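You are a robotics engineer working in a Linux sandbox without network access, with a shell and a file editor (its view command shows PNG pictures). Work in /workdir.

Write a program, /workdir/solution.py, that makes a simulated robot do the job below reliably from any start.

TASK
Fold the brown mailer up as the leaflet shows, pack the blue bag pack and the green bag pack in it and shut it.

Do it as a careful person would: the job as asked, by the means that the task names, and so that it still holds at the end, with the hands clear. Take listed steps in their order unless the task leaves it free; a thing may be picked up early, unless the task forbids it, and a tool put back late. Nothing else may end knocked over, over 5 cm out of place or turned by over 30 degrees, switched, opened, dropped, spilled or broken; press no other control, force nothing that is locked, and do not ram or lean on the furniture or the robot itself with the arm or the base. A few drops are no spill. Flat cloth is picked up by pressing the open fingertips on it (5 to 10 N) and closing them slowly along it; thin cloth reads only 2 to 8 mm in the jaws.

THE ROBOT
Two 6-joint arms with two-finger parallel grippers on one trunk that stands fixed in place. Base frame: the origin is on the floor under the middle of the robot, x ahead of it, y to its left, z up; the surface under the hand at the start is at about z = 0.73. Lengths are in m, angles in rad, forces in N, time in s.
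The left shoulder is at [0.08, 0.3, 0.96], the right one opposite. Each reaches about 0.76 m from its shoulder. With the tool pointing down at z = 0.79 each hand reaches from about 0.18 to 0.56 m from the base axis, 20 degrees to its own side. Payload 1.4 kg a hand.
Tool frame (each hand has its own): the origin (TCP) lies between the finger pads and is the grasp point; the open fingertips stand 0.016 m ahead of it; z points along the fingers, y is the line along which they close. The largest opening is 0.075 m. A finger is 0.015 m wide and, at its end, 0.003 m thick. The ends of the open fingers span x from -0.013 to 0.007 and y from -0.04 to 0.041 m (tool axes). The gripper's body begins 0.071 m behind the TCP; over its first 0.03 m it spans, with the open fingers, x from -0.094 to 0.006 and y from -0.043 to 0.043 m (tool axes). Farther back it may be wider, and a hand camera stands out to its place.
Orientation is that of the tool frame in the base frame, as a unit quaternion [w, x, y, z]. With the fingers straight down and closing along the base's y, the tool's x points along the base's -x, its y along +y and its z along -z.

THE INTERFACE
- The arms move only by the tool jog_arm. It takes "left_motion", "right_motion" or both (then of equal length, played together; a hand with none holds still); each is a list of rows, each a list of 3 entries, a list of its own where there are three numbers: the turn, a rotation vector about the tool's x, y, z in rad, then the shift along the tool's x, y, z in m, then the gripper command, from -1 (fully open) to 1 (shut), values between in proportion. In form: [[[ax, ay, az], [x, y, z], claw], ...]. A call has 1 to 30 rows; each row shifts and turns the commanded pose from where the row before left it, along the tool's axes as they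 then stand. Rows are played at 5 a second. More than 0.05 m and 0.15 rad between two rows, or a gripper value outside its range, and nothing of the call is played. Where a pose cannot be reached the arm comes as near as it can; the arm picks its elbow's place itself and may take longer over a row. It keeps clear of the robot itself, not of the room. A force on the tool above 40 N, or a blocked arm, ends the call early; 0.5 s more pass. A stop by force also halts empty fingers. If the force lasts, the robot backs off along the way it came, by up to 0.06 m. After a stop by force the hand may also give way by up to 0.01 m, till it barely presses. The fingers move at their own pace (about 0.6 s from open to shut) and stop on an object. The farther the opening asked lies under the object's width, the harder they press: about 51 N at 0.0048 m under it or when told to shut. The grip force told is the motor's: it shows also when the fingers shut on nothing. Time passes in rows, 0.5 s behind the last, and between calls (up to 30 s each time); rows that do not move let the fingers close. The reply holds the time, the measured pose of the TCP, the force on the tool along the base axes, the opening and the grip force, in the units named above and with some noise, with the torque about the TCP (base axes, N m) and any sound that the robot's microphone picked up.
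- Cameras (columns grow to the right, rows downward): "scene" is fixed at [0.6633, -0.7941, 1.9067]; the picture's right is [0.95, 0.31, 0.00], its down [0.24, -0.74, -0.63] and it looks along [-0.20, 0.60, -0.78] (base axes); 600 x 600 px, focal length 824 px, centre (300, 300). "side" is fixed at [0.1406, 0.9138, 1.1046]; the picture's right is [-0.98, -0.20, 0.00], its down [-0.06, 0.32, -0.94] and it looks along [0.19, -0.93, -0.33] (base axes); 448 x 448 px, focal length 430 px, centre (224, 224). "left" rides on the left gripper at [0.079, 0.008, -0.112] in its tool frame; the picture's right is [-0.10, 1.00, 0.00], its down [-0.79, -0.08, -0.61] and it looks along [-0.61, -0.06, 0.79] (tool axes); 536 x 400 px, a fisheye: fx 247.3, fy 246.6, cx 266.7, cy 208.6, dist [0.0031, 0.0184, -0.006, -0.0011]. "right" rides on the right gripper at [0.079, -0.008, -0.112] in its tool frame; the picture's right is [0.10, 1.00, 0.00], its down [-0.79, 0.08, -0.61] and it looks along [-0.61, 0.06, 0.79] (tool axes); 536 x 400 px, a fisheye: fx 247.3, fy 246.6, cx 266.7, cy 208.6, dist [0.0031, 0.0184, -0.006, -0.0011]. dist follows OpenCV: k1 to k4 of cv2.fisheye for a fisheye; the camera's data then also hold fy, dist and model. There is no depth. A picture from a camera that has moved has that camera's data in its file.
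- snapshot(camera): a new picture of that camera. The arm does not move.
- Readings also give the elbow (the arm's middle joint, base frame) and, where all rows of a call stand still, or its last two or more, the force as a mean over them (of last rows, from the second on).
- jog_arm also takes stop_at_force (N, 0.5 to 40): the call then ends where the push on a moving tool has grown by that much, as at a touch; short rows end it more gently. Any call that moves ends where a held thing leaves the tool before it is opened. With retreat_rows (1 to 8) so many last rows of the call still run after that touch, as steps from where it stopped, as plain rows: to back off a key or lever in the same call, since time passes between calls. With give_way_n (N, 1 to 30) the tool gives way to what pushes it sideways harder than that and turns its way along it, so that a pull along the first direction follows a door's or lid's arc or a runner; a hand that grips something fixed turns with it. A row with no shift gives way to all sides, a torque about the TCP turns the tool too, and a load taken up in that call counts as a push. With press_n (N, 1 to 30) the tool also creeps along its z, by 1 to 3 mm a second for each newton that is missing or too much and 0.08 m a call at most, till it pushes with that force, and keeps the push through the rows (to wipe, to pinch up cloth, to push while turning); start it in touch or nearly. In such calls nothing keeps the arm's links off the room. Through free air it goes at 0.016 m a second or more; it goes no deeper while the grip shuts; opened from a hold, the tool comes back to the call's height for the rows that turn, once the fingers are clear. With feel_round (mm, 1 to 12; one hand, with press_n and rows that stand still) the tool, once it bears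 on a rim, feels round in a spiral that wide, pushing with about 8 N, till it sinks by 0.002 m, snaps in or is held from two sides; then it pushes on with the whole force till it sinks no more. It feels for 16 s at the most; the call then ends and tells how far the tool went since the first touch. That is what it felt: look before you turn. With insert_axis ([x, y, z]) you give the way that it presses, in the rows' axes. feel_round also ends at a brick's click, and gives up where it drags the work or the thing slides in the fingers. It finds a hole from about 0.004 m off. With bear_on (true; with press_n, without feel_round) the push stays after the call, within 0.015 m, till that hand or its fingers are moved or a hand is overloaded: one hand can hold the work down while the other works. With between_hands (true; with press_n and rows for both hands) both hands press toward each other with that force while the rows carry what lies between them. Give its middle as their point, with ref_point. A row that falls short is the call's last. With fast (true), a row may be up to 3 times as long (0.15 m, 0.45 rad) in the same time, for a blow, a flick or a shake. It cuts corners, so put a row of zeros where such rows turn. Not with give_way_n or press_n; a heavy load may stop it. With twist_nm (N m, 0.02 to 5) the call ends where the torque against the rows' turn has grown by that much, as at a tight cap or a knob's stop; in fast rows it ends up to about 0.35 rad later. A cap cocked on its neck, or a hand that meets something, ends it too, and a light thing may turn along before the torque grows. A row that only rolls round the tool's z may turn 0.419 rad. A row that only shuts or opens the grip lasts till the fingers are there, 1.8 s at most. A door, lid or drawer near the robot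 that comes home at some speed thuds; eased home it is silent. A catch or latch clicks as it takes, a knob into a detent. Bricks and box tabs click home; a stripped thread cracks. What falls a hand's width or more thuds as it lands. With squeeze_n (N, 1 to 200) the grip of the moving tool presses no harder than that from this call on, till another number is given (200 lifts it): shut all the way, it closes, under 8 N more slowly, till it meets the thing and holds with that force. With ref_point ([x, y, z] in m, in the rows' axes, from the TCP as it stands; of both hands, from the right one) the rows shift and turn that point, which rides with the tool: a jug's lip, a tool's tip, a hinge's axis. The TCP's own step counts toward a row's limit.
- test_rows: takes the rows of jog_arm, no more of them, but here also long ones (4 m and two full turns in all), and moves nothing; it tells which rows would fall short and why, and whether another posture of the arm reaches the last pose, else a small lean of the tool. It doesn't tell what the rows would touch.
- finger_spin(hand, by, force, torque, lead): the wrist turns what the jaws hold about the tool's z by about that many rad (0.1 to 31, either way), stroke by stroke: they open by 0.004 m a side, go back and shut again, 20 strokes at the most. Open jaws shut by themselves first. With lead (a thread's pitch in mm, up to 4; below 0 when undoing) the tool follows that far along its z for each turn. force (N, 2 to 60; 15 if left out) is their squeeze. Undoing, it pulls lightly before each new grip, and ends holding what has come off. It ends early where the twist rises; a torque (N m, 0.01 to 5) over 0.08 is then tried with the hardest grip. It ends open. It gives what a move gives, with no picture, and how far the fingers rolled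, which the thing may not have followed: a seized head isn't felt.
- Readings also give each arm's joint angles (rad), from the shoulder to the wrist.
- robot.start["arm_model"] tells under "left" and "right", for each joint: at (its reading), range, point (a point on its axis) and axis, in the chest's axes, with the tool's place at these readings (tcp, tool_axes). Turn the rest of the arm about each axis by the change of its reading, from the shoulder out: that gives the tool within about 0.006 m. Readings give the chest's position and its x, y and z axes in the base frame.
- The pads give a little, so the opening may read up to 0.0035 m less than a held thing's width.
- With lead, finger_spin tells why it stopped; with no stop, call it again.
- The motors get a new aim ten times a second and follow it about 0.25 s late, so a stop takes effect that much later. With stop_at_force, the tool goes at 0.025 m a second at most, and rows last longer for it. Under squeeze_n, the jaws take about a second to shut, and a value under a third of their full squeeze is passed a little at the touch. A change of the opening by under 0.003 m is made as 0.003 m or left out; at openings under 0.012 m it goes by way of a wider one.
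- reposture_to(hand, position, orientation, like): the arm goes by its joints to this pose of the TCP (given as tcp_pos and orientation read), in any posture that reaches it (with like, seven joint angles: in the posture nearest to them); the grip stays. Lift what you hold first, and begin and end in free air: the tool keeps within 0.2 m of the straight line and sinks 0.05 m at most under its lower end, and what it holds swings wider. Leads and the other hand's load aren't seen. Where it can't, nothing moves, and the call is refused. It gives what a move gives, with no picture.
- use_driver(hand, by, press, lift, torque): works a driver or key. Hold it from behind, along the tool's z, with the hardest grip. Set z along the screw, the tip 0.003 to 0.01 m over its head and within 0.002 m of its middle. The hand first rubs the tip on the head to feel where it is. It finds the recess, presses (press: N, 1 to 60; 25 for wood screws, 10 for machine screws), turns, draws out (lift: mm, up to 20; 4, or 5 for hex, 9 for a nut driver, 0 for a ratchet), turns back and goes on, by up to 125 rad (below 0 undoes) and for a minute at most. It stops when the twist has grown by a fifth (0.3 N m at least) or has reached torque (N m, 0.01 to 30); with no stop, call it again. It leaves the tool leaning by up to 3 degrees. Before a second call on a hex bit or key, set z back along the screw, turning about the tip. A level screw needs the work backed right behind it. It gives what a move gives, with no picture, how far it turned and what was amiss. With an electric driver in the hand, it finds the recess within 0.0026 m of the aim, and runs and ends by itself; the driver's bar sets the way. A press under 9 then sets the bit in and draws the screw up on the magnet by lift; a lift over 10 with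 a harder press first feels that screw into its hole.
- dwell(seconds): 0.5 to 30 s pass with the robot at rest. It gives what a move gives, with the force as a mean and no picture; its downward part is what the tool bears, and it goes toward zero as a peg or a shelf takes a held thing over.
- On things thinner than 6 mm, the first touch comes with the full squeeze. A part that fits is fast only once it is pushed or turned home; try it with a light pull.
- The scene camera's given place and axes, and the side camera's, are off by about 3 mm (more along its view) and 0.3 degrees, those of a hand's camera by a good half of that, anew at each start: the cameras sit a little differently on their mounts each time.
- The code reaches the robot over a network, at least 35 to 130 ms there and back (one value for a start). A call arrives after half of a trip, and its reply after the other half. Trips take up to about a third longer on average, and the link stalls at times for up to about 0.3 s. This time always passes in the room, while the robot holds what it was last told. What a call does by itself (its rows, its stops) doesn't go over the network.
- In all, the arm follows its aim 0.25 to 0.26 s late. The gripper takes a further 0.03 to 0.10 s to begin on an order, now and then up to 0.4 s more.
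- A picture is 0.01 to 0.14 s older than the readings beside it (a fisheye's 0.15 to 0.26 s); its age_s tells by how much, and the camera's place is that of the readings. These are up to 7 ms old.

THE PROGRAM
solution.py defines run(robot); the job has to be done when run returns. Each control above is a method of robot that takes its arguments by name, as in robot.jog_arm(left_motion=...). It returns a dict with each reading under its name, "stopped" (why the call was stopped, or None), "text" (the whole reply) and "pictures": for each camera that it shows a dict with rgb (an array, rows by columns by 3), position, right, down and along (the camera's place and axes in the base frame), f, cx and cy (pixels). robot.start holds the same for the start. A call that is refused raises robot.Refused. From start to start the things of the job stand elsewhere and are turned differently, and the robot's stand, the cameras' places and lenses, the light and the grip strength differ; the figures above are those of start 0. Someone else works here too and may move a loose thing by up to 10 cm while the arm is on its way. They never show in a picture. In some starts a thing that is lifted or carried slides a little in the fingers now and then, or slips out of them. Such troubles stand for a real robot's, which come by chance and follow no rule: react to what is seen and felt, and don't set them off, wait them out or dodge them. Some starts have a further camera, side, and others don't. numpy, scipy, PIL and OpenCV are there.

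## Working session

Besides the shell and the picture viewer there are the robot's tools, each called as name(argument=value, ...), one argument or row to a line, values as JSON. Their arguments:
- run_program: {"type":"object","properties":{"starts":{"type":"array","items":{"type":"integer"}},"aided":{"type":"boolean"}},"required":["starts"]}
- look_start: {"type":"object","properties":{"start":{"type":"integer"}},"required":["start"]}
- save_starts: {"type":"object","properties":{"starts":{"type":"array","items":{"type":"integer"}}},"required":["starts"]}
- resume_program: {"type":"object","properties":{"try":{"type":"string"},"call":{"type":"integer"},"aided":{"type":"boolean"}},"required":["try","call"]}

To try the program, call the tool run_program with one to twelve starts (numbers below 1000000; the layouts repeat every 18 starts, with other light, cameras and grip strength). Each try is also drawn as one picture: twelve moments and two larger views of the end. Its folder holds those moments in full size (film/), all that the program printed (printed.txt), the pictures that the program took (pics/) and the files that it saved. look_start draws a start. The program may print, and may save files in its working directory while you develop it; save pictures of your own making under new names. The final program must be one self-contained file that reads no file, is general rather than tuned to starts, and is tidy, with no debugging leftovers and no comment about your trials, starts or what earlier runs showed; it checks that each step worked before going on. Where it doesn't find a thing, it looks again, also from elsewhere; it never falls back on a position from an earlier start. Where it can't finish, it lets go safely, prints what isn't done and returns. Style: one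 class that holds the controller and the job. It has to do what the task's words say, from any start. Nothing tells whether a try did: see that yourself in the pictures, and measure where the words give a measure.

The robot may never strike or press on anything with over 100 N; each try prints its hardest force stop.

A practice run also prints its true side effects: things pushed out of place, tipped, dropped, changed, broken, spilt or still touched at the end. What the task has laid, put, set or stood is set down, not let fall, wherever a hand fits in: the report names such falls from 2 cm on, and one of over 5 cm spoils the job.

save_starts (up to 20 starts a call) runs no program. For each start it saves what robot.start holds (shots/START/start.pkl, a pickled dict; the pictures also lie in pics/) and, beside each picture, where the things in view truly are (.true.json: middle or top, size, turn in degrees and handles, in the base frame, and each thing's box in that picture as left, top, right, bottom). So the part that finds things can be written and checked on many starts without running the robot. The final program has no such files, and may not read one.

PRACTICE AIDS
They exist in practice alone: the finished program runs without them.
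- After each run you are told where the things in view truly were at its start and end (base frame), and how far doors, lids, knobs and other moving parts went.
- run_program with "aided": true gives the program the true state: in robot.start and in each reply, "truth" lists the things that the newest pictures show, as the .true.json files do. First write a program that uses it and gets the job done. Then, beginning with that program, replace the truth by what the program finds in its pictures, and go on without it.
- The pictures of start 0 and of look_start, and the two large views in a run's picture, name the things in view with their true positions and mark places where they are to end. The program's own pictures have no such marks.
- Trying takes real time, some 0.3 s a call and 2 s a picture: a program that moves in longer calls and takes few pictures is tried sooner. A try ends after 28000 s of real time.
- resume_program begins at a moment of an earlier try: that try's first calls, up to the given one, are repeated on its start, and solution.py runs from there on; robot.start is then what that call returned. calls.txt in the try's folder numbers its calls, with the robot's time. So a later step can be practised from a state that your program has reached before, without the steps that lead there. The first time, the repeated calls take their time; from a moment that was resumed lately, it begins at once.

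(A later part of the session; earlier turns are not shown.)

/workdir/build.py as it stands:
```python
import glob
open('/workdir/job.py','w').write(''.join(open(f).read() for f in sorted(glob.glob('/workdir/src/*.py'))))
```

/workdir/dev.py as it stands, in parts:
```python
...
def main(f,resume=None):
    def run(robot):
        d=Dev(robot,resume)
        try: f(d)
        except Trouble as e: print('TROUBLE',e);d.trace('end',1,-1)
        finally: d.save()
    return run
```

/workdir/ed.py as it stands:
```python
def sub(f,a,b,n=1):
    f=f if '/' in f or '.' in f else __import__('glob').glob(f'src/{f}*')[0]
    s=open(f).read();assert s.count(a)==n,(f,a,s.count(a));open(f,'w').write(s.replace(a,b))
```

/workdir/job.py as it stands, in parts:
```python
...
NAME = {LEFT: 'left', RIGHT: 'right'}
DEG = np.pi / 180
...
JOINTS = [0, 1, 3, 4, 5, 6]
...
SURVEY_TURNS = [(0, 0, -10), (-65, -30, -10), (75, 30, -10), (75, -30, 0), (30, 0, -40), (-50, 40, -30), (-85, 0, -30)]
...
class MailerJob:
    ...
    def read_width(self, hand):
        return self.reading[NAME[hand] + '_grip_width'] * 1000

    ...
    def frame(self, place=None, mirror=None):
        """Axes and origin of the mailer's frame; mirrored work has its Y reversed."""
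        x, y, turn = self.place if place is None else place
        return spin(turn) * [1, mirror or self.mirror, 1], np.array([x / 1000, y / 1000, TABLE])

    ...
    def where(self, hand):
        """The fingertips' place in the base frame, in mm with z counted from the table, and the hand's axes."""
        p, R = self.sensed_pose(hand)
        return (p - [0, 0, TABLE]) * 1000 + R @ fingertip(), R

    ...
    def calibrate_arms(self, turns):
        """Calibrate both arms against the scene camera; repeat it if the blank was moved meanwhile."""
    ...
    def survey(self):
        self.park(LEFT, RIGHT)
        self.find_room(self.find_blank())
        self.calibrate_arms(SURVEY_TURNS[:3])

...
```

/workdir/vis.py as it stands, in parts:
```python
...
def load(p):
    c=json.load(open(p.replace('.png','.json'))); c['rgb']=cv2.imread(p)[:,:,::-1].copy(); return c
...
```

```bash
cd /workdir && cat > t22.py <<'E'
"""pinch details: finger X before/after squeeze"""
import pickle,sys,re,glob,numpy as np
import build
from dev import *
for run in sys.argv[1:]:
  for r in sorted(glob.glob(f'runs/{run}*')):
    try: L=open(r+'/full.txt').read();D={e['n']:e for e in pickle.load(open(r+'/log.pkl','rb'))['log']}
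    except Exception: continue
    for m in re.finditer(r'\[(\d+)\] pinch (\w).*',L):
        n=int(m[1]);h=1 if m[2]=='l' else -1;o=f'{r[5:]} {n} {m[2]}'
        for k in (n-3,n-2,n-1,n):
            j=MailerJob.__new__(MailerJob);j.__dict__.update(D[k]['st']);j.reading=D[k]['r']
            tip,R=j.where(h);ax=j.frame()[0];w=j.read_width(h);p=ax.T@(tip-[*j.place[:2],0]);y=ax.T@R[:,1];y*=np.sign(y[0])
            A,B=p+y*w/2,p-y*w/2
            o+=f" | A{A[0]:.1f},{A[2]:.1f} B{B[0]:.1f},{B[2]:.1f}"+(f" g{j.reading[NAME[h]+'_finger_force']:.1f}" if k>=n-1 else '')
        print(o,re.findall(r'front=\d+',m[0]))
E
python3 t22.py 067 061_start21 061_start26 065_start27 064_start27
```

```text
067_start36 115 l | A-49.1,9.1 B-123.5,2.9 | A-51.0,1.5 B-125.2,-1.3 | A-53.9,1.7 B-117.4,-0.6 g5.0 | A-53.7,2.3 B-113.9,8.3 g5.9 ['front=9']
067_start37 109 r | A-47.2,8.1 B-121.9,2.3 | A-47.5,3.0 B-121.9,0.1 | A-54.2,2.9 B-116.4,0.9 g9.0 | A-54.8,4.2 B-116.3,11.2 g7.7 ['front=9']
067_start38 134 r | A-45.0,7.6 B-119.7,1.7 | A-46.5,1.9 B-121.0,-1.5 | A-50.0,2.4 B-115.4,-0.6 g9.0 | A-49.2,3.3 B-114.2,9.4 g7.9 ['front=9']
067_start39 95 r | A-46.8,7.0 B-121.5,2.5 | A-48.3,1.0 B-123.1,-1.8 | A-54.1,1.9 B-116.8,-0.2 g10.3 | A-53.8,2.6 B-115.8,10.2 g8.8 ['front=10']
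067_start40 95 l | A-48.4,7.4 B-123.1,1.6 | A-50.4,2.4 B-125.0,-0.4 | A-52.9,2.2 B-116.1,-0.2 g5.8 | A-52.4,2.5 B-115.0,9.1 g4.0 ['front=9']
067_start40 121 l | A-49.8,7.3 B-124.1,1.5 | A-50.5,1.2 B-124.7,-1.6 | A-53.7,2.5 B-116.4,-0.1 g7.0 | A-53.6,2.0 B-115.8,8.5 g4.7 ['front=9']
067_start41 99 r | A-48.8,7.2 B-123.7,2.5 | A-50.0,1.7 B-124.7,-1.1 | A-56.9,2.2 B-114.8,0.0 g5.2 | A-59.3,2.4 B-112.3,9.3 g0.0 []
067_start41 122 r | A-50.6,6.4 B-125.4,1.7 | A-50.6,1.9 B-125.1,-0.8 | A-55.7,2.1 B-114.5,-0.3 g4.7 | A-58.0,2.5 B-113.7,9.9 g9.7 ['front=10']
067_start42 93 r | A-50.8,7.2 B-125.3,1.5 | A-51.6,2.8 B-126.1,0.1 | A-56.3,3.3 B-117.0,1.0 g5.1 | A-58.6,3.4 B-111.0,10.0 g0.0 []
067_start42 116 r | A-51.5,7.7 B-126.2,2.0 | A-51.0,2.1 B-125.7,-0.6 | A-55.5,3.6 B-116.5,1.6 g7.3 | A-55.7,3.3 B-116.0,10.4 g5.7 ['front=10']
067_start43 100 l | A-49.1,7.5 B-123.9,3.3 | A-51.7,1.4 B-126.4,-0.2 | A-55.0,2.6 B-117.9,1.0 g3.9 | A-56.2,3.4 B-116.0,10.9 g6.7 ['front=9']
067_start44 97 r | A-48.8,7.5 B-123.6,2.2 | A-50.5,2.4 B-125.2,0.2 | A-55.4,2.8 B-116.6,0.8 g7.7 | A-55.9,3.0 B-116.4,10.8 g6.3 ['front=10']
067_start44 125 r | A-50.7,7.4 B-125.0,2.1 | A-51.6,1.9 B-125.8,-0.3 | A-57.7,3.5 B-116.4,1.9 g6.9 | A-57.3,3.6 B-115.3,10.9 g6.5 ['front=18']
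067_start45 154 l | A-48.0,5.8 B-122.8,1.8 | A-49.4,0.8 B-123.9,-0.8 | A-52.6,1.7 B-118.1,0.5 g9.3 | A-51.6,2.4 B-116.1,10.3 g8.0 ['front=9']
067_start46 94 r | A-48.8,7.5 B-123.6,2.1 | A-51.5,0.8 B-126.1,-1.6 | A-55.8,1.9 B-116.8,-0.1 g7.4 | A-55.0,2.3 B-115.3,9.2 g5.7 ['front=9']
067_start47 88 r | A-59.2,1.1 B-134.0,4.8 | A-62.5,-1.2 B-137.3,2.8 | A-62.0,-0.1 B-117.4,2.9 g0.0 | A-61.9,1.5 B-115.9,13.5 g0.2 []
067_start47 114 r | A-59.6,1.4 B-134.2,4.8 | A-60.4,-1.8 B-135.1,1.7 | A-61.7,-0.5 B-116.9,2.1 g0.1 | A-60.4,1.7 B-114.2,13.6 g0.0 []
067_start47 144 r | A-61.6,1.6 B-136.5,5.8 | A-62.7,-1.8 B-137.5,2.7 | A-63.9,-0.9 B-117.2,1.9 g0.0 | A-63.3,1.7 B-115.2,13.2 g0.1 []
067_start47 167 r | A-59.6,1.3 B-133.9,5.8 | A-61.3,-1.0 B-135.7,3.9 | A-61.8,-0.5 B-114.3,2.5 g0.1 | A-61.8,1.3 B-113.0,12.9 g0.0 []
067_start47 190 r | A-60.4,1.9 B-134.9,7.9 | A-60.1,-2.0 B-134.6,3.7 | A-60.8,-0.0 B-113.7,3.8 g0.1 | A-61.5,1.9 B-113.1,13.3 g0.0 []
061_start21 111 r | A-49.2,7.6 B-123.8,1.5 | A-48.7,1.5 B-123.1,-1.9 | A-52.9,2.8 B-114.0,-0.3 g4.9 | A-55.3,2.6 B-108.6,8.4 g0.1 []
061_start21 136 r | A-51.4,6.6 B-126.1,0.8 | A-52.0,1.7 B-126.4,-1.7 | A-54.2,2.3 B-114.3,-0.8 g0.0 | A-54.9,2.5 B-113.5,8.3 g9.1 ['front=9']
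061_start26 88 r | A-49.2,6.2 B-123.9,-0.4 | A-50.2,0.4 B-124.8,-2.5 | A-53.9,1.8 B-116.0,-1.0 g4.6 | A-55.3,2.7 B-109.3,8.6 g0.1 []
061_start26 111 r | A-48.4,7.0 B-122.7,0.5 | A-49.6,1.2 B-124.0,-1.8 | A-53.5,2.1 B-115.8,-0.7 g6.9 | A-52.0,2.1 B-113.7,8.2 g5.2 ['front=9']
065_start27 124 l | A-48.2,10.1 B-122.2,3.3 | A-48.1,3.1 B-122.1,0.2 | A-52.9,3.5 B-117.4,1.1 g5.1 | A-55.3,4.2 B-108.0,9.6 g0.0 []
065_start27 149 l | A-46.7,9.8 B-121.1,3.1 | A-46.2,4.1 B-120.6,0.1 | A-52.0,3.4 B-116.2,0.8 g4.0 | A-53.2,3.6 B-114.2,9.0 g4.2 ['front=8']
064_start27 124 l | A-48.2,9.6 B-122.2,2.8 | A-47.4,2.9 B-121.4,-0.2 | A-52.0,3.6 B-116.0,0.9 g5.5 | A-52.1,4.3 B-115.7,10.2 g4.2 ['front=8']
064_start27 158 l | A-48.0,9.2 B-122.5,2.6 | A-47.6,2.9 B-122.1,-0.2 | A-52.1,3.6 B-116.7,1.0 g4.1 | A-53.6,3.8 B-114.9,10.1 g6.4 ['front=8']
```

```bash
cd /workdir && head -60 runs/067_start47/full.txt | cut -c1-170; python3 - <<'E'
import pickle,numpy as np
np.set_printoptions(precision=2,suppress=True,linewidth=200)
D={e['n']:e for e in pickle.load(open('runs/067_start47/log.pkl','rb'))['log']}
J=[0,1,3,4,5,6]
for n in range(70,92):
    e=D[n]
    if e['kind']=='snap':continue
    q=np.array(e['r']['right_joint angles']);print(n,q,np.degrees(e['target'][-1]-q[J]))
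print(np.degrees(e['error'][-1][:6]),e['error'][-1][6:9]*1000, e['st']['links'][-1]['range'])
E
```

```text
[2] blank [453.3 -24.6 -32.9] 0.92 233 err [6.3 1.4 0.1]
[4] camera [-1.5 -3.2 -1.5] [-2.6 -1.3  2.9] 0.97 159
[6] camera [ 5.4 -2.2  3.4] [ 1.3  0.6 -0.4] 0.95 160
[8] camera [ 0.2  0.2 -1.1] [-0.9 -0.9  0.1] 0.96 142
[10] camera [-3.5  0.9 -8.1] [-0.9 -0.4 -0.4] 0.91 141
[12] camera [ 2.1 10.4  1.5] [-2.  -0.9 -2.7] 0.96 137
[14] camera [ 0.1 -5.5  0.8] [ 2.  -2.1 -1.7] 0.88 121
[17] camera [ 7.2 -3.5  1.1] [-1.1  1.8 -0.7] 0.93 145
[19] camera [10.2 -1.6 -3.5] [-0.4  1.   0.2] 0.92 183
[20] blank [453.3 -24.6 -32.9] 0.91 233 err [6.3 1.4 0.1]
[22] pack blue [608. 296.   0.] 0.81 err [ 6.  3. -4.]
[24] near blue [608.5 290.5   4. ] 0.72 err [ 6.5 -2.5  0. ]
[26] near blue [609.  289.5   6. ] 0.64 err [ 7.  -3.5  2. ]
[27] astride l[-40.7 346.1   4.2] F[0.1 1.7 1.7] w75.0 | [447 -26 -33] z-0 t0 
[28] gripped l[-41.5 347.2   3.5] F[-1.8  0.6  1.5] w54.3 | [447 -26 -33] z-0 t0 
[29] aside l[-311.9  391.8   -0.9] F[0.7 0.8 2.4] w54.3 | [447 -26 -33] z-0 t0 
[31] laid blue [405.5 473.5   0. ] 0.69 err [ 6.5 -3.5  0. ]
[33] pack green [ 440. -416.    0.] 0.78 err [ 9.  2. -2.]
[35] blank [453.3 -24.6 -32.9] 0.92 233 err [6.3 1.4 0.1]
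[39] blank [457.9  22.6 -50.9] 0.93 247 err [6.9 0.6 0.1]
[43] blank [448.2  36.7 -55.5] 0.91 251 err [7.2 0.7 0.5]
[47] blank [439.4  37.6 -59.4] 0.90 231 err [6.4 0.6 0.6]
[49] camera [ 0.   0.  -0.2] [-0.1 -0.  -0.1] 1.00 142
[51] camera [ 6.4 -1.   1.2] [ 1.7  0.6 -0.7] 0.94 148
[53] camera [ 0.1  0.1 -2.3] [-0.5 -1.5  0.4] 0.97 130
[55] camera [-1.2 -0.9 -1.9] [ 0.4 -1.   0.1] 0.97 129
[57] camera [-0.4  1.5 -0.5] [0.3 0.1 0.2] 1.00 164
[59] camera [2.9 1.  3.6] [ 0.1  0.5 -0.1] 0.99 118
[61] camera [ 0.6  1.8 -1. ] [ 0.2  0.8 -0.1] 0.94 145
[63] camera [-0.5  2.4 -1. ] [-0.5  0.1 -0.1] 0.95 150
[65] camera [-1.5  1.1  0.5] [-0.5  0.   0.2] 0.96 138
[67] camera [ 1.  -8.2 -2.8] [ 3.  -1.9 -1.7] 0.98 108
[70] camera [ 5.  -8.  -1.7] [-1.3  0.7 -0.2] 0.93 136
[72] camera [-0.8 -0.5  1.6] [-0.   0.9  1. ] 1.00 139
[74] camera [-0.1  1.7  0.1] [ 0.6 -0.4 -0.5] 0.97 173
[76] camera [ 0.8  0.9 -0.8] [0.8 0.  0.4] 0.97 151
[78] camera [ 0.4 -0.7  0.8] [ 0.4 -0.1 -0.5] 0.86 154
[80] camera [1.9 1.5 0.1] [-0.7  0.1  0.3] 0.96 185
[81] blank [439.4  37.6 -59.4] 0.89 231 err [6.4 0.6 0.6]
MARK ready 81 t=177.5
[83] blank [439.3  37.6 -59.4] 0.90 231 err [6.3 0.6 0.6]
[88] pinch r[-88.9  46.1   7.5] F[-4.2 -4.5 12.7] w55.3 | [432  38 -60] z0 t0 
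[90] wedge l[-89.7 -68.   12.8] F[-4.2  1.4  5.4] w26.3 | [431  24 -66] z0 t0 
[91] grip front wall l[-96.  -65.7  10. ] F[ 1.2 -1.5 -3.4] w0.0 | [431  23 -67] z0 t0 
[91] WITHDRAW the front wall is not in the jaws
[107] look [438.7  24.3 -66.3] 0.87 569 err [6.7 1.3 0.7] t0 front=1(-0)
[109] blank [437.3  22.8 -66.6] 0.78 247 err [ 5.3 -0.2  0.4]
[114] pinch r[-87.3  48.8   7.6] F[-4.7 -4.  12.5] w55.1 | [431  24 -67] z0 t0 
[116] wedge l[-91.  -68.5  13.7] F[-4.2  2.3  5.9] w26.0 | [429  11 -73] z0 t0 
[117] grip front wall l[-96.8 -63.9   9.1] F[ 1.4 -2.7 -3.3] w0.0 | [429  10 -73] z0 t0 
[117] WITHDRAW the front wall is not in the jaws
[133] look [437.7  11.2 -72.9] 0.81 578 err [7.7 2.2 0.1] t0 front=-0(0)
[135] blank [435.7   9.4 -73. ] 0.91 231 err [5.7 0.4 0. ]
[139] blank [441.9  37.8 -63.4] 0.84 234 err [ 5.9 -0.2 -0.4]
[144] pinch r[-89.2  49.5   7.4] F[-3.2 -3.9 13.2] w53.2 | [435  39 -63] z0 t0 
[144] WITHDRAW the edge of the front wall is not pinched
[160] look [443.5  40.6 -63.4] 0.80 568 err [ 7.5  1.6 -0.4] t0 front=-2(0)
[162] blank [441.5  38.6 -63.4] 0.87 238 err [ 5.5 -0.4 -0.4]
[167] pinch r[-87.4  48.8   7.1] F[-4.4 -3.2 13. ] w52.5 | [435  40 -64] z0 t0 
[167] WITHDRAW the edge of the front wall is not pinched
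71 [0.43 0.49 0.   1.91 0.21 1.31 1.15] [-0.02 -0.37 -2.55  4.03  0.34 -0.14]
73 [0.71 0.45 0.   1.93 0.12 1.88 0.44] [ 1.39 -0.5  -1.05  1.93  4.33  0.68]
75 [ 0.69  0.36  0.    2.26 -0.29  1.57 -1.04] [ 0.64 -1.07  3.71 -6.92  1.31 -0.31]
77 [ 0.48  0.85  0.    1.15  1.22  1.04 -1.7 ] [-0.29 -1.96  4.95 -5.59 -1.3   0.96]
79 [-0.49  0.29  0.    1.76  1.33  1.15 -0.59] [ 0.94 -2.67  2.06 -1.63  2.92  2.36]
82 [-0.5   0.29  0.    1.76  1.33  1.15 -0.59] [ 0.87 -2.54  2.07 -1.54  1.35  1.21]
84 [0.95 0.96 0.   1.05 0.94 1.64 0.34] [ 1.27  2.   -2.49  0.73  4.36  1.99]
85 [0.95 1.04 0.   1.15 0.75 1.64 0.35] [ 1.07  2.36 -1.94  1.48  4.03  0.93]
86 [0.95 1.06 0.   1.14 0.75 1.63 0.35] [0.84 7.21 0.07 1.31 0.33 1.78]
87 [0.94 1.04 0.   1.17 0.74 1.63 0.34] [ 0.17  5.69 -0.27  3.32  2.51  0.46]
88 [0.87 0.97 0.   1.3  0.62 1.47 0.32] [ 0.17  4.05  2.19  3.33  3.68 -0.52]
89 [0.86 0.96 0.   1.33 0.58 1.43 0.31] [ 0.28  4.18  1.69  4.3   4.74 -0.6 ]
90 [0.85 0.95 0.   1.34 0.59 1.43 0.3 ] [ 0.91  4.35  1.35  4.01  4.68 -0.2 ]
91 [0.85 0.95 0.   1.34 0.59 1.43 0.3 ] [ 0.91  4.35  1.29  4.01  4.57 -0.2 ]
[ 0.14  0.49 -0.19  0.68  0.16  3.16] [ 8.87 -3.47 -3.43] [[-2.58  3.02]
 [-1.54  2.06]
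 [ 0.03  3.05]
 [-1.54  1.54]
 [ 0.03  3.11]
 [-2.06  2.06]]
```

```bash
cd /workdir && python3 - <<'E'
import pickle,numpy as np
np.set_printoptions(precision=2,suppress=True,linewidth=200)
D={e['n']:e for e in pickle.load(open('runs/067_start47/log.pkl','rb'))['log']}
J=[0,1,3,4,5,6]
for n in list(range(9,20))+list(range(36,48))+list(range(62,74)):
    e=D[n]
    if e['kind']=='snap':continue
    q=np.array(e['r']['right_joint angles']);print(n,e['r']['time_s'],q,np.degrees(e['target'][-1]-q[J]),[k for k in e['r'] if k not in D[64]['r']])
print(D[66]['r']['text'])
E
grep -n -E "^ *(6[4-9]|7[01])\b" runs/067_start47/calls.txt | cut -c1-300; head -5 runs/067_start47/calls.txt | cut -c1-300
```

```text
9 19.4 [-0.49  0.35  0.    1.72  1.33  1.15 -0.54] [ 1.2  -0.69  1.42 -1.04  1.45  1.09] ["left joints allow a turn about the tool's z of"]
11 23.0 [ 0.48  0.89  0.    1.06  1.01  1.51 -0.01] [ 0.87  0.76 -0.45 -1.04  3.7   1.17] []
13 27.8 [ 0.38  0.76  0.    1.44  1.45  1.17 -1.34] [-0.02 -4.62  4.52 -3.27 -0.25  0.76] []
15 34.6 [0.54 0.77 0.   1.4  1.24 1.87 1.04] [ 0.67  2.11 -4.84  3.62  2.16  1.76] []
16 35.5 [0.54 0.77 0.   1.4  1.24 1.87 1.05] [ 0.67  2.11 -4.84  3.62  2.16  1.64] []
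18 39.3 [-0.49  0.33  0.    1.73  1.31  1.14 -0.6 ] [ 1.02 -2.76  2.03 -1.16  1.25  1.14] []
36 66.2 [ 0.14  0.83  0.    1.43  0.69  1.17 -1.03] [ 0.56 -1.04  3.38 -6.31  2.43  0.76] ["left joints allow a turn about the tool's z of"]
37 73.0 [ 0.2   0.44  0.    2.01  0.46  1.2  -0.8 ] [-4.93 -3.93 -0.74  4.36  0.8   3.9 ] ["left joints allow a turn about the tool's z of"]
38 76.6 [-0.5   0.29  0.    1.76  1.31  1.15 -0.59] [ 0.97 -2.68 -0.06 -0.87  1.32  2.63] ["left joints allow a turn about the tool's z of"]
40 79.7 [ 0.24  0.65  0.    1.77  0.5   1.19 -0.93] [ 0.58 -0.72  4.01 -5.37  2.84  0.49] ["left joints allow a turn about the tool's z of"]
41 86.2 [ 0.2   0.45  0.    2.    0.46  1.21 -0.81] [-4.87 -4.21 -0.34  4.47  0.68  4.13] ["left joints allow a turn about the tool's z of"]
42 89.8 [-0.5   0.3   0.    1.75  1.32  1.15 -0.59] [ 0.8  -3.02  0.45 -1.1   1.32  2.51] ["left joints allow a turn about the tool's z of"]
44 92.7 [ 0.26  0.62  0.    1.82  0.49  1.2  -0.9 ] [ 1.22 -0.71  3.94 -6.4   3.02  0.59] ["left joints allow a turn about the tool's z of"]
45 99.3 [ 0.11  0.45  0.    1.94  0.56  1.19 -0.8 ] [-4.35 -4.09 -0.28  5.07  0.79  4.2 ] ["left joints allow a turn about the tool's z of"]
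46 101.3 [-0.49  0.29  0.    1.75  1.3   1.15 -0.59] [ 0.68 -2.79  0.45  0.1   1.2   2.69] ["left joints allow a turn about the tool's z of"]
62 138.8 [-0.5   0.29  0.    1.75  1.32  1.14 -0.58] [ 0.97 -2.5   0.97 -1.5   1.72  2.23] ["left joints allow a turn about the tool's z of"]
64 142.6 [ 0.62  0.82  0.    1.18  0.95  1.51 -0.05] [ 0.75  1.25 -1.33 -0.38  3.85  1.29] []
66 147.4 [ 0.5   0.73  0.    1.48  1.43  1.17 -1.35] [-0.01 -4.41  4.21 -3.06 -0.31  0.76] []
68 154.2 [0.66 0.75 0.   1.43 1.22 1.87 1.04] [ 0.89  1.5  -3.72  3.16  2.24  1.8 ] []
69 155.2 [0.66 0.75 0.   1.43 1.22 1.87 1.04] [ 0.89  1.5  -3.72  3.16  2.24  1.69] []
71 159.2 [0.43 0.49 0.   1.91 0.21 1.31 1.15] [-0.02 -0.37 -2.55  4.03  0.34 -0.14] []
73 162.6 [0.71 0.45 0.   1.93 0.12 1.88 0.44] [ 1.39 -0.5  -1.05  1.93  4.33  0.68] []
time_s: 147.4
left_tcp_pos: [0.3026, 0.3885, 0.9271]
left_orientation: [-0.015, 0.019, 0.977, -0.212]
left_wrist_force: [2.6, 1.3, -0.4]
left_mean force: [3.38, 1.64, 0.36]
left_ft_torque: [0.02, -0.09, -0.01]
left_grip_width: 0.075
left_finger_force: 0.1
left_joint angles: [-0.489, 0.326, 0.0, 1.728, 1.332, 1.215, -0.571]
left_elbow: [0.1521, 0.349, 1.2101]
right_tcp_pos: [0.3155, -0.1337, 0.8484]
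right_orientation: [0.142, 0.729, -0.61, -0.275]
right_wrist_force: [4.7, 2.8, -0.9]
right_mean force: [4.45, 2.65, -1.13]
right_ft_torque: [-0.04, -0.02, 0.04]
right_grip_width: 0.0749
right_finger_force: 0.2
right_joint angles: [0.496, 0.735, 0.0, 1.475, 1.433, 1.173, -1.354]
right_elbow: [0.233, -0.2058, 1.1559]
right joints allow a turn about the tool's z of: [3.491, -0.524]
chest position: [-0.0001, -0.0, 0.96]
chest axes: [[1.0, 0.0, 0.0], [0.0, 1.0, 0.0], [0.0, 0.0, 1.0]]
64:64 142.6 s jog_arm
65:65 142.7 s snapshot
66:66 147.4 s jog_arm
67:67 147.5 s snapshot
68:68 154.2 s jog_arm
69:69 155.2 s jog_arm
70:70 155.3 s snapshot
71:71 159.2 s jog_arm
1 2.4 s jog_arm
2 2.5 s snapshot
3 6.5 s jog_arm
4 6.6 s snapshot
5 10.1 s jog_arm
```

```bash
cd /workdir && cat > t23.py <<'E'
"""free-air lag: target-q against the planned lead, at calibration poses"""
import pickle,sys,re,glob,numpy as np
import build
from dev import *
np.set_printoptions(precision=1,suppress=True,linewidth=200)
for run in sys.argv[1:]:
  for r in sorted(glob.glob(f'runs/{run}*')):
    try: L=open(r+'/full.txt').read();D={e['n']:e for e in pickle.load(open(r+'/log.pkl','rb'))['log']}
    except Exception: continue
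    o=r[5:]
    for h in(1,-1):
        A=[];B=[]
        for m in re.finditer(r'\[(\d+)\] camera',L):
            e=D[int(m[1])]
            if e['c']!=NAME[h]: continue
            q=np.array(e['r'][NAME[h]+'_joint angles'])[JOINTS];st=e['st']
            A.append((st['target'][h]-q)/DEG);B.append((st['aim'][h]-q)/DEG)
        o+=f' {NAME[h][0]} lag{np.sqrt((np.array(A)**2).mean(0))} miss{np.sqrt((np.array(B)**2).mean(0))}'
    print(o)
E
python3 t23.py 067 064 061
```

```text
067_start36 l lag[0.5 1.3 1.  1.2 0.7 0.7] miss[0.5 0.6 0.7 0.6 0.5 0.5] r lag[0.3 1.5 0.9 1.  0.7 0.7] miss[0.4 0.4 0.6 0.5 0.3 0.4]
067_start37 l lag[0.3 1.2 0.8 0.9 0.6 0.8] miss[0.4 0.6 0.5 0.4 0.5 0.3] r lag[0.4 1.2 0.9 1.  0.8 0.6] miss[0.4 0.6 0.3 0.4 0.2 0.6]
067_start38 l lag[0.4 1.7 1.6 1.  0.7 1.9] miss[0.4 0.7 1.  1.  0.7 1.5] r lag[0.4 1.1 1.  1.1 0.9 1. ] miss[0.3 0.9 0.6 0.6 0.5 0.5]
067_start39 l lag[0.5 1.5 1.2 1.3 0.8 1.2] miss[0.5 0.7 0.9 1.  0.6 1. ] r lag[0.3 1.4 0.8 0.7 0.6 0.7] miss[0.6 0.4 0.4 0.3 0.4 0.4]
067_start40 l lag[0.3 1.2 1.1 1.1 0.6 1.1] miss[0.5 0.8 0.9 0.6 0.5 0.8] r lag[0.4 1.5 1.  0.6 0.9 1.3] miss[0.4 0.6 0.9 0.7 0.2 1.2]
067_start41 l lag[0.3 1.4 1.2 0.7 0.9 0.9] miss[0.5 0.6 0.9 0.9 0.5 0.9] r lag[0.3 1.3 0.7 1.  0.7 0.7] miss[0.5 0.5 0.5 0.4 0.2 0.5]
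067_start42 l lag[0.3 1.7 1.5 1.1 1.  0.6] miss[0.6 0.7 1.1 1.1 0.4 0.6] r lag[0.3 1.3 1.1 1.  0.7 0.7] miss[0.5 0.8 1.  0.8 0.5 0.6]
067_start43 l lag[0.4 1.4 1.  0.7 0.9 0.8] miss[0.4 0.6 0.5 0.5 0.2 0.3] r lag[0.3 1.3 0.7 0.6 0.7 0.9] miss[0.4 0.6 0.6 0.7 0.3 0.7]
067_start44 l lag[0.3 1.6 1.3 1.1 1.1 0.8] miss[0.5 0.6 0.9 1.1 0.6 0.8] r lag[0.3 1.4 0.8 0.9 0.8 0.6] miss[0.5 0.5 0.6 0.3 0.3 0.3]
067_start45 l lag[0.4 1.5 1.1 0.6 0.7 0.7] miss[0.4 0.5 0.4 0.7 0.5 0.6] r lag[0.4 1.4 1.3 1.3 0.8 1.1] miss[0.5 0.8 1.  0.8 0.4 0.6]
067_start46 l lag[0.4 1.3 1.1 0.9 0.8 0.7] miss[0.4 0.7 0.7 0.6 0.3 0.6] r lag[0.4 1.3 1.  1.  0.8 0.5] miss[0.4 0.4 0.6 0.5 0.2 0.5]
067_start47 l lag[0.7 1.7 2.3 2.4 1.3 0.8] miss[0.7 1.6 2.2 2.  1.4 0.4] r lag[0.8 2.4 3.3 3.5 2.4 1.2] miss[0.8 1.6 3.  3.9 2.  1.3]
064_start27 l lag[0.5 1.2 1.1 1.2 0.8 0.7] miss[0.5 0.9 1.1 0.8 0.5 0.5] r lag[0.4 1.4 1.3 1.3 0.8 1.1] miss[0.5 0.7 1.  0.9 0.4 0.8]
064_start28 l lag[0.4 1.3 1.  0.8 0.8 0.6] miss[0.4 0.7 0.7 0.5 0.2 0.6] r lag[0.5 1.6 1.1 1.4 0.8 0.9] miss[0.5 0.5 0.8 0.8 0.6 0.7]
064_start29 l lag[0.5 1.5 1.8 1.8 0.9 0.8] miss[0.6 1.2 1.6 1.5 0.9 0.3] r lag[0.5 1.3 1.  1.3 0.9 0.9] miss[0.5 0.8 0.8 0.8 0.6 0.8]
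064_start30 l lag[0.3 1.4 1.1 1.5 0.9 1.1] miss[0.4 0.7 0.7 0.9 0.5 0.7] r lag[0.3 1.4 1.  1.  0.7 1.1] miss[0.5 0.4 0.5 0.5 0.2 0.8]
064_start31 l lag[0.4 1.4 0.9 1.1 0.7 0.7] miss[0.5 0.7 0.8 0.4 0.4 0.4] r lag[0.5 1.2 0.8 0.9 0.8 0.8] miss[0.4 0.6 0.6 0.4 0.2 0.6]
064_start32 l lag[0.4 1.5 1.3 1.3 0.7 0.5] miss[0.6 0.7 0.9 0.9 0.6 0.6] r lag[0.4 1.2 1.  1.1 0.7 0.9] miss[0.5 0.8 0.8 0.7 0.5 0.7]
064_start33 l lag[0.4 1.3 1.1 0.8 1.  1.1] miss[0.5 0.7 0.9 1.1 0.5 1.1] r lag[0.3 1.5 1.1 0.9 1.  0.9] miss[0.5 0.5 0.7 0.9 0.6 1.1]
064_start34 l lag[0.3 1.3 1.4 1.3 0.6 0.7] miss[0.6 0.9 1.3 1.  0.6 0.6] r lag[0.2 1.5 1.2 0.8 0.7 0.7] miss[0.5 0.5 0.7 0.6 0.3 0.3]
064_start35 l lag[0.4 1.4 1.4 1.4 0.9 0.9] miss[0.5 0.9 1.1 1.  0.6 0.7] r lag[0.3 1.4 0.9 0.8 0.8 0.5] miss[0.5 0.5 0.4 0.6 0.2 0.5]
061_start18 l lag[0.4 1.1 0.7 0.6 0.8 0.7] miss[0.4 0.5 0.5 0.6 0.3 0.7] r lag[0.3 1.3 0.9 0.9 0.8 0.6] miss[0.5 0.5 0.4 0.6 0.2 0.4]
061_start19 l lag[0.4 1.6 1.3 1.5 0.9 1.3] miss[0.6 0.6 0.8 1.1 0.8 1.1] r lag[0.5 1.3 1.1 1.3 0.9 1. ] miss[0.5 0.7 0.6 0.8 0.7 0.8]
061_start20 l lag[0.4 1.5 1.3 1.2 0.7 0.9] miss[0.6 0.7 0.9 0.8 0.6 0.9] r lag[0.4 1.2 0.9 1.2 0.7 0.8] miss[0.5 0.9 0.7 0.7 0.6 0.5]
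061_start21 l lag[0.4 1.4 0.8 0.8 0.8 0.7] miss[0.4 0.4 0.6 0.4 0.3 0.4] r lag[0.4 1.4 1.3 1.3 0.8 1.2] miss[0.6 0.8 1.1 0.9 0.4 1. ]
061_start22 l lag[0.4 1.3 1.1 1.2 0.8 1. ] miss[0.5 0.9 0.9 0.7 0.6 0.7] r lag[0.4 1.3 0.8 0.7 0.8 0.8] miss[0.4 0.5 0.5 0.4 0.2 0.5]
061_start23 l lag[0.4 1.  0.8 0.7 1.1 1. ] miss[0.6 0.9 0.8 0.9 0.4 0.9] r lag[0.3 1.5 1.2 1.  0.8 0.8] miss[0.5 0.6 0.9 0.6 0.2 0.7]
061_start24 l lag[0.4 1.3 0.8 0.7 0.9 0.7] miss[0.6 0.5 0.6 0.5 0.2 0.8] r lag[0.3 1.3 1.1 1.1 0.6 0.7] miss[0.4 0.9 1.1 0.6 0.4 0.6]
061_start25 l lag[0.4 1.3 1.  0.9 0.8 1. ] miss[0.5 0.7 0.7 0.6 0.3 0.6] r lag[0.3 1.4 0.8 0.8 0.8 1.1] miss[0.4 0.6 0.7 0.8 0.4 1. ]
061_start26 l lag[0.3 1.2 0.7 0.9 0.8 0.8] miss[0.5 0.5 0.7 0.5 0.2 0.7] r lag[0.4 1.3 1.1 1.4 0.8 1.3] miss[0.6 0.8 1.1 0.9 0.7 1.1]
```

```bash
cd /workdir && python3 - <<'E'
from ed import sub
sub('0',"self.clicks, self.packs, self.adrift = 0, {}, set()","self.clicks, self.packs, self.adrift = 0, {}, set(NAME)")
E
python3 build.py; cat > solution.py <<'E'
import sys; sys.path.insert(0,'/workdir')
from dev import *
def f(d):
    d.QUIET=True
    d.survey()
    d.calibrate_arms(SURVEY_TURNS)
run=main(f)
E
python3 - <<'E'
import pickle
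for r in ('067_start47','067_start46','064_start29'):
    print(open(f'/workdir/runs/{r}/pics/000_left.json').read()[:0],end='')
    D=pickle.load(open(f'/workdir/runs/{r}/log.pkl','rb'))['log'];e=D[0]
    print({k:v for k,v in e['r'].items() if 'joint a' in k or 'force' in k})
E
```

```text
{'left_wrist_force': [3.2, 3.2, 0.5], 'left_mean force': [3.67, 3.11, 0.32], 'left_finger_force': 0.1, 'left_joint angles': [-0.478, 0.321, 0.0, 1.726, 1.292, 1.213, -0.529], 'right_wrist_force': [-0.5, 0.4, 1.6], 'right_mean force': [-0.09, -0.4, 1.5], 'right_finger_force': 0.0, 'right_joint angles': [-0.492, 0.351, 0.0, 1.719, 1.33, 1.148, -0.534]}
{'left_wrist_force': [-0.1, -0.1, 0.4], 'left_mean force': [0.62, -0.22, 1.91], 'left_finger_force': 0.0, 'left_joint angles': [-0.485, 0.344, 0.0, 1.731, 1.281, 1.19, -0.52], 'right_wrist_force': [3.9, -2.2, 0.2], 'right_mean force': [4.28, -2.02, 0.11], 'right_finger_force': 0.1, 'right_joint angles': [-0.485, 0.333, 0.0, 1.723, 1.304, 1.192, -0.525]}
{'left_wrist_force': [3.8, 3.6, 0.9], 'left_mean force': [3.48, 3.25, 0.29], 'left_finger_force': 0.0, 'left_joint angles': [-0.48, 0.321, 0.0, 1.726, 1.299, 1.206, -0.522], 'right_wrist_force': [0.2, -0.6, 0.6], 'right_mean force': [0.15, -0.36, 1.58], 'right_finger_force': 0.0, 'right_joint angles': [-0.492, 0.344, 0.0, 1.726, 1.299, 1.204, -0.525]}
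```

run_program(
  starts=[47,29],
  aided=true,
)

```text
start 47: the program ran to its end; ended at 113 s after 55 calls; force stops 0; side effects: none; picture: runs/070_start47/film.png
truly, at the start (base frame, m): brown mailer middle [0.447, -0.026, 0.731], turned -123.0 degrees; blue bag pack middle [0.602, 0.293, 0.738], turned 4.0 degrees; brown mailer inside top [0.45, -0.028, 0.733], turned -123.0 degrees; green bag pack middle [0.431, -0.418, 0.738], turned 2.0 degrees; brown mailer right inner wall middle [0.344, -0.183, 0.731], turned to 0.0 degrees (shut 90.0, open 0.0); brown mailer right wall top middle [0.362, -0.156, 0.731], turned to 0.0 degrees (shut 90.0, open 0.0); brown mailer right outer wall middle [0.38, -0.129, 0.731], turned to -0.0 degrees (shut 90.0, open 0.0); brown mailer right back ear middle [0.454, -0.166, 0.731], turned to 0.0 degrees (shut 90.0, open 0.0); brown mailer right front ear middle [0.316, -0.076, 0.731], turned to -0.0 degrees (shut 90.0, open 0.0); brown mailer right lid wing middle [0.53, -0.203, 0.731], turned to 0.0 degrees (shut 90.0, open 0.0); brown mailer back wall middle [0.517, -0.071, 0.731], turned to -0.0 degrees (shut 90.0, open 0.0); brown mailer front wall middle [0.377, 0.02, 0.731], turned to 0.0 degrees (shut 90.0, open 0.0); brown mailer lid middle [0.586, -0.116, 0.731], turned to -0.0 degrees (shut 90.0, open 0.0); brown mailer tuck flap middle [0.651, -0.159, 0.731], turned to -0.0 degrees (shut 90.0, open 0.0); brown mailer left back ear middle [0.578, 0.025, 0.731], turned to 0.0 degrees (shut 90.0, open 0.0); brown mailer left outer wall middle [0.514, 0.077, 0.731], turned to -0.0 degrees (shut 90.0, open 0.0)
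truly, at the end (base frame, m): brown mailer middle [0.447, -0.026, 0.731], turned -123.0 degrees; blue bag pack middle [0.602, 0.293, 0.738], turned 4.0 degrees; brown mailer inside top [0.45, -0.028, 0.733], turned -123.0 degrees; green bag pack middle [0.431, -0.418, 0.738], turned 2.0 degrees; brown mailer right inner wall middle [0.344, -0.183, 0.731], turned to 0.0 degrees (shut 90.0, open 0.0); brown mailer right wall top middle [0.362, -0.156, 0.731], turned to 0.0 degrees (shut 90.0, open 0.0); brown mailer right back ear middle [0.454, -0.166, 0.731], turned to 0.0 degrees (shut 90.0, open 0.0); brown mailer right outer wall middle [0.38, -0.129, 0.731], turned to -0.0 degrees (shut 90.0, open 0.0); brown mailer right lid wing middle [0.53, -0.203, 0.731], turned to 0.0 degrees (shut 90.0, open 0.0); brown mailer right front ear middle [0.316, -0.076, 0.731], turned to -0.0 degrees (shut 90.0, open 0.0); brown mailer left front ear middle [0.44, 0.115, 0.731], turned to -0.0 degrees (shut 90.0, open 0.0); brown mailer left inner wall middle [0.55, 0.132, 0.731], turned to 0.0 degrees (shut 90.0, open 0.0); brown mailer left wall top middle [0.532, 0.105, 0.731], turned to 0.0 degrees (shut 90.0, open 0.0); brown mailer back wall middle [0.517, -0.071, 0.731], turned to -0.0 degrees (shut 90.0, open 0.0); brown mailer left outer wall middle [0.514, 0.077, 0.731], turned to -0.0 degrees (shut 90.0, open 0.0); brown mailer front wall middle [0.377, 0.02, 0.731], turned to 0.0 degrees (shut 90.0, open 0.0)
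truly, parts that move: brown mailer right inner wall turns from 90 (shut) to 0 (open) degrees: 0 at the start, 0 to 0 on the way, 0 at the end; brown mailer right wall top turns from 90 (shut) to 0 (open) degrees: 0 at the start, 0 to 0 on the way, 0 at the end; brown mailer right outer wall turns from 90 (shut) to 0 (open) degrees: -0 at the start, -0 to -0 on the way, -0 at the end; brown mailer right back ear turns from 90 (shut) to 0 (open) degrees: 0 at the start, 0 to 0 on the way, 0 at the end; brown mailer right front ear turns from 90 (shut) to 0 (open) degrees: -0 at the start, -0 to -0 on the way, -0 at the end; brown mailer right lid wing turns from 90 (shut) to 0 (open) degrees: 0 at the start, 0 to 0 on the way, 0 at the end; brown mailer back wall turns from 90 (shut) to 0 (open) degrees: -0 at the start, -0 to -0 on the way, -0 at the end; brown mailer front wall turns from 90 (shut) to 0 (open) degrees: 0 at the start, 0 to 0 on the way, 0 at the end

start 29: the program ran to its end; ended at 116 s after 56 calls; force stops 0; side effects: none; picture: runs/070_start29/film.png
truly, at the start (base frame, m): brown mailer middle [0.447, -0.026, 0.731], turned -123.0 degrees; blue bag pack middle [0.602, 0.293, 0.738], turned 4.0 degrees; brown mailer inside top [0.45, -0.028, 0.733], turned -123.0 degrees; green bag pack middle [0.431, -0.418, 0.738], turned 2.0 degrees; brown mailer right inner wall middle [0.344, -0.183, 0.731], turned to 0.0 degrees (shut 90.0, open 0.0); brown mailer right wall top middle [0.362, -0.156, 0.731], turned to 0.0 degrees (shut 90.0, open 0.0); brown mailer right outer wall middle [0.38, -0.129, 0.731], turned to -0.0 degrees (shut 90.0, open 0.0); brown mailer right back ear middle [0.454, -0.166, 0.731],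 turned to 0.0 degrees (shut 90.0, open 0.0); brown mailer right front ear middle [0.316, -0.076, 0.731], turned to -0.0 degrees (shut 90.0, open 0.0); brown mailer right lid wing middle [0.53, -0.203, 0.731], turned to 0.0 degrees (shut 90.0, open 0.0); brown mailer back wall middle [0.517, -0.071, 0.731], turned to -0.0 degrees (shut 90.0, open 0.0); brown mailer front wall middle [0.377, 0.02, 0.731], turned to 0.0 degrees (shut 90.0, open 0.0); brown mailer lid middle [0.586, -0.116, 0.731], turned to -0.0 degrees (shut 90.0, open 0.0); brown mailer tuck flap middle [0.651, -0.159, 0.731], turned to -0.0 degrees (shut 90.0, open 0.0); brown mailer left outer wall middle [0.514, 0.077, 0.731], turned to -0.0 degrees (shut 90.0, open 0.0); brown mailer left back ear middle [0.578, 0.025, 0.731], turned to 0.0 degrees (shut 90.0, open 0.0)
truly, at the end (base frame, m): brown mailer middle [0.447, -0.026, 0.731], turned -123.0 degrees; blue bag pack middle [0.602, 0.293, 0.738], turned 4.0 degrees; brown mailer inside top [0.45, -0.028, 0.733], turned -123.0 degrees; green bag pack middle [0.431, -0.418, 0.738], turned 2.0 degrees; brown mailer right inner wall middle [0.344, -0.183, 0.731], turned to 0.0 degrees (shut 90.0, open 0.0); brown mailer right wall top middle [0.362, -0.156, 0.731], turned to 0.0 degrees (shut 90.0, open 0.0); brown mailer right back ear middle [0.454, -0.166, 0.731], turned to 0.0 degrees (shut 90.0, open 0.0); brown mailer right outer wall middle [0.38, -0.129, 0.731], turned to -0.0 degrees (shut 90.0, open 0.0); brown mailer right lid wing middle [0.53, -0.203, 0.731], turned to 0.0 degrees (shut 90.0, open 0.0); brown mailer left front ear middle [0.44, 0.115, 0.731], turned to -0.0 degrees (shut 90.0, open 0.0); brown mailer right front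 ear middle [0.316, -0.076, 0.731], turned to -0.0 degrees (shut 90.0, open 0.0); brown mailer left inner wall middle [0.55, 0.132, 0.731], turned to 0.0 degrees (shut 90.0, open 0.0); brown mailer left wall top middle [0.532, 0.105, 0.731], turned to 0.0 degrees (shut 90.0, open 0.0); brown mailer left outer wall middle [0.514, 0.077, 0.731], turned to -0.0 degrees (shut 90.0, open 0.0); brown mailer front wall middle [0.377, 0.02, 0.731], turned to 0.0 degrees (shut 90.0, open 0.0); brown mailer back wall middle [0.517, -0.071, 0.731], turned to -0.0 degrees (shut 90.0, open 0.0)
truly, parts that move: brown mailer right inner wall turns from 90 (shut) to 0 (open) degrees: 0 at the start, 0 to 0 on the way, 0 at the end; brown mailer right wall top turns from 90 (shut) to 0 (open) degrees: 0 at the start, 0 to 0 on the way, 0 at the end; brown mailer right outer wall turns from 90 (shut) to 0 (open) degrees: -0 at the start, -0 to -0 on the way, -0 at the end; brown mailer right back ear turns from 90 (shut) to 0 (open) degrees: 0 at the start, 0 to 0 on the way, 0 at the end; brown mailer right front ear turns from 90 (shut) to 0 (open) degrees: -0 at the start, -0 to -0 on the way, -0 at the end; brown mailer right lid wing turns from 90 (shut) to 0 (open) degrees: 0 at the start, 0 to 0 on the way, 0 at the end; brown mailer back wall turns from 90 (shut) to 0 (open) degrees: -0 at the start, -0 to -0 on the way, -0 at the end; brown mailer front wall turns from 90 (shut) to 0 (open) degrees: 0 at the start, 0 to 0 on the way, 0 at the end
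```

```bash
cd /workdir && python3 t23.py 070; head -4 runs/070_start47/calls.txt; grep camera runs/070_start47/full.txt | tail -16 | cut -c1-100
```

```text
070_start29 l lag[0.5 1.6 2.  2.1 0.9 0.8] miss[0.6 1.2 1.8 1.7 1.  0.4] r lag[0.4 1.2 1.2 1.3 0.9 0.8] miss[0.5 0.8 0.9 0.9 0.7 0.7]
070_start47 l lag[0.7 1.9 2.6 2.6 1.3 0.9] miss[0.7 1.5 2.3 2.2 1.4 0.4] r lag[0.8 2.6 3.4 3.5 2.5 1.2] miss[0.9 1.8 3.1 3.8 2.1 1.4]
1 2.4 s jog_arm
2 3.2 s reposture_to
3 4.0 s reposture_to
4 4.0 s snapshot
[24] camera [-0.8  0.3 -0.3] [ 0.1  0.3 -0.1] 0.92 173
[26] camera [ 5.5 -1.   2.4] [ 1.1  0.7 -0.4] 0.95 159
[28] camera [ 0.6  1.7 -1.9] [-0.8 -1.2  0.2] 0.96 142
[30] camera [-2.5 -3.  -3.7] [ 0.6 -1.3  0.4] 0.88 132
[32] camera [ 0.2  1.7 -0.2] [ 0.  -0.1 -0. ] 0.99 153
[34] camera [2.7 1.7 2.7] [ 0.   0.2 -0.5] 0.94 125
[36] camera [-2.4 -0.9  1.1] [ 0.4 -0.1 -0.2] 0.97 133
[38] camera [-0.1  4.1 -6.7] [-0.7 -0.1 -0. ] 0.92 148
[40] camera [-2.6  0.1 -0.4] [-0.3 -0.2  0.3] 0.97 139
[42] camera [ 0.6 -4.6 -0. ] [ 1.7 -2.1 -1.2] 0.82 153
[44] camera [ 8.5 -4.6  1.1] [-1.1  2.  -0.6] 0.93 143
[46] camera [0.4 0.4 2.4] [0.3 1.7 1. ] 0.99 103
[48] camera [ 0.4 -0.4  0.2] [ 0.6 -0.6 -0.4] 0.98 169
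[50] camera [-0.4  0.5 -1.1] [ 0.6 -0.2  0.2] 0.97 134
[52] camera [ 2.5  1.4 -0.2] [ 0.4  0.4 -0.2] 0.86 145
[54] camera [ 3.2 -1.1 -1.6] [-0.3  0.2  0.4] 0.93 192
```

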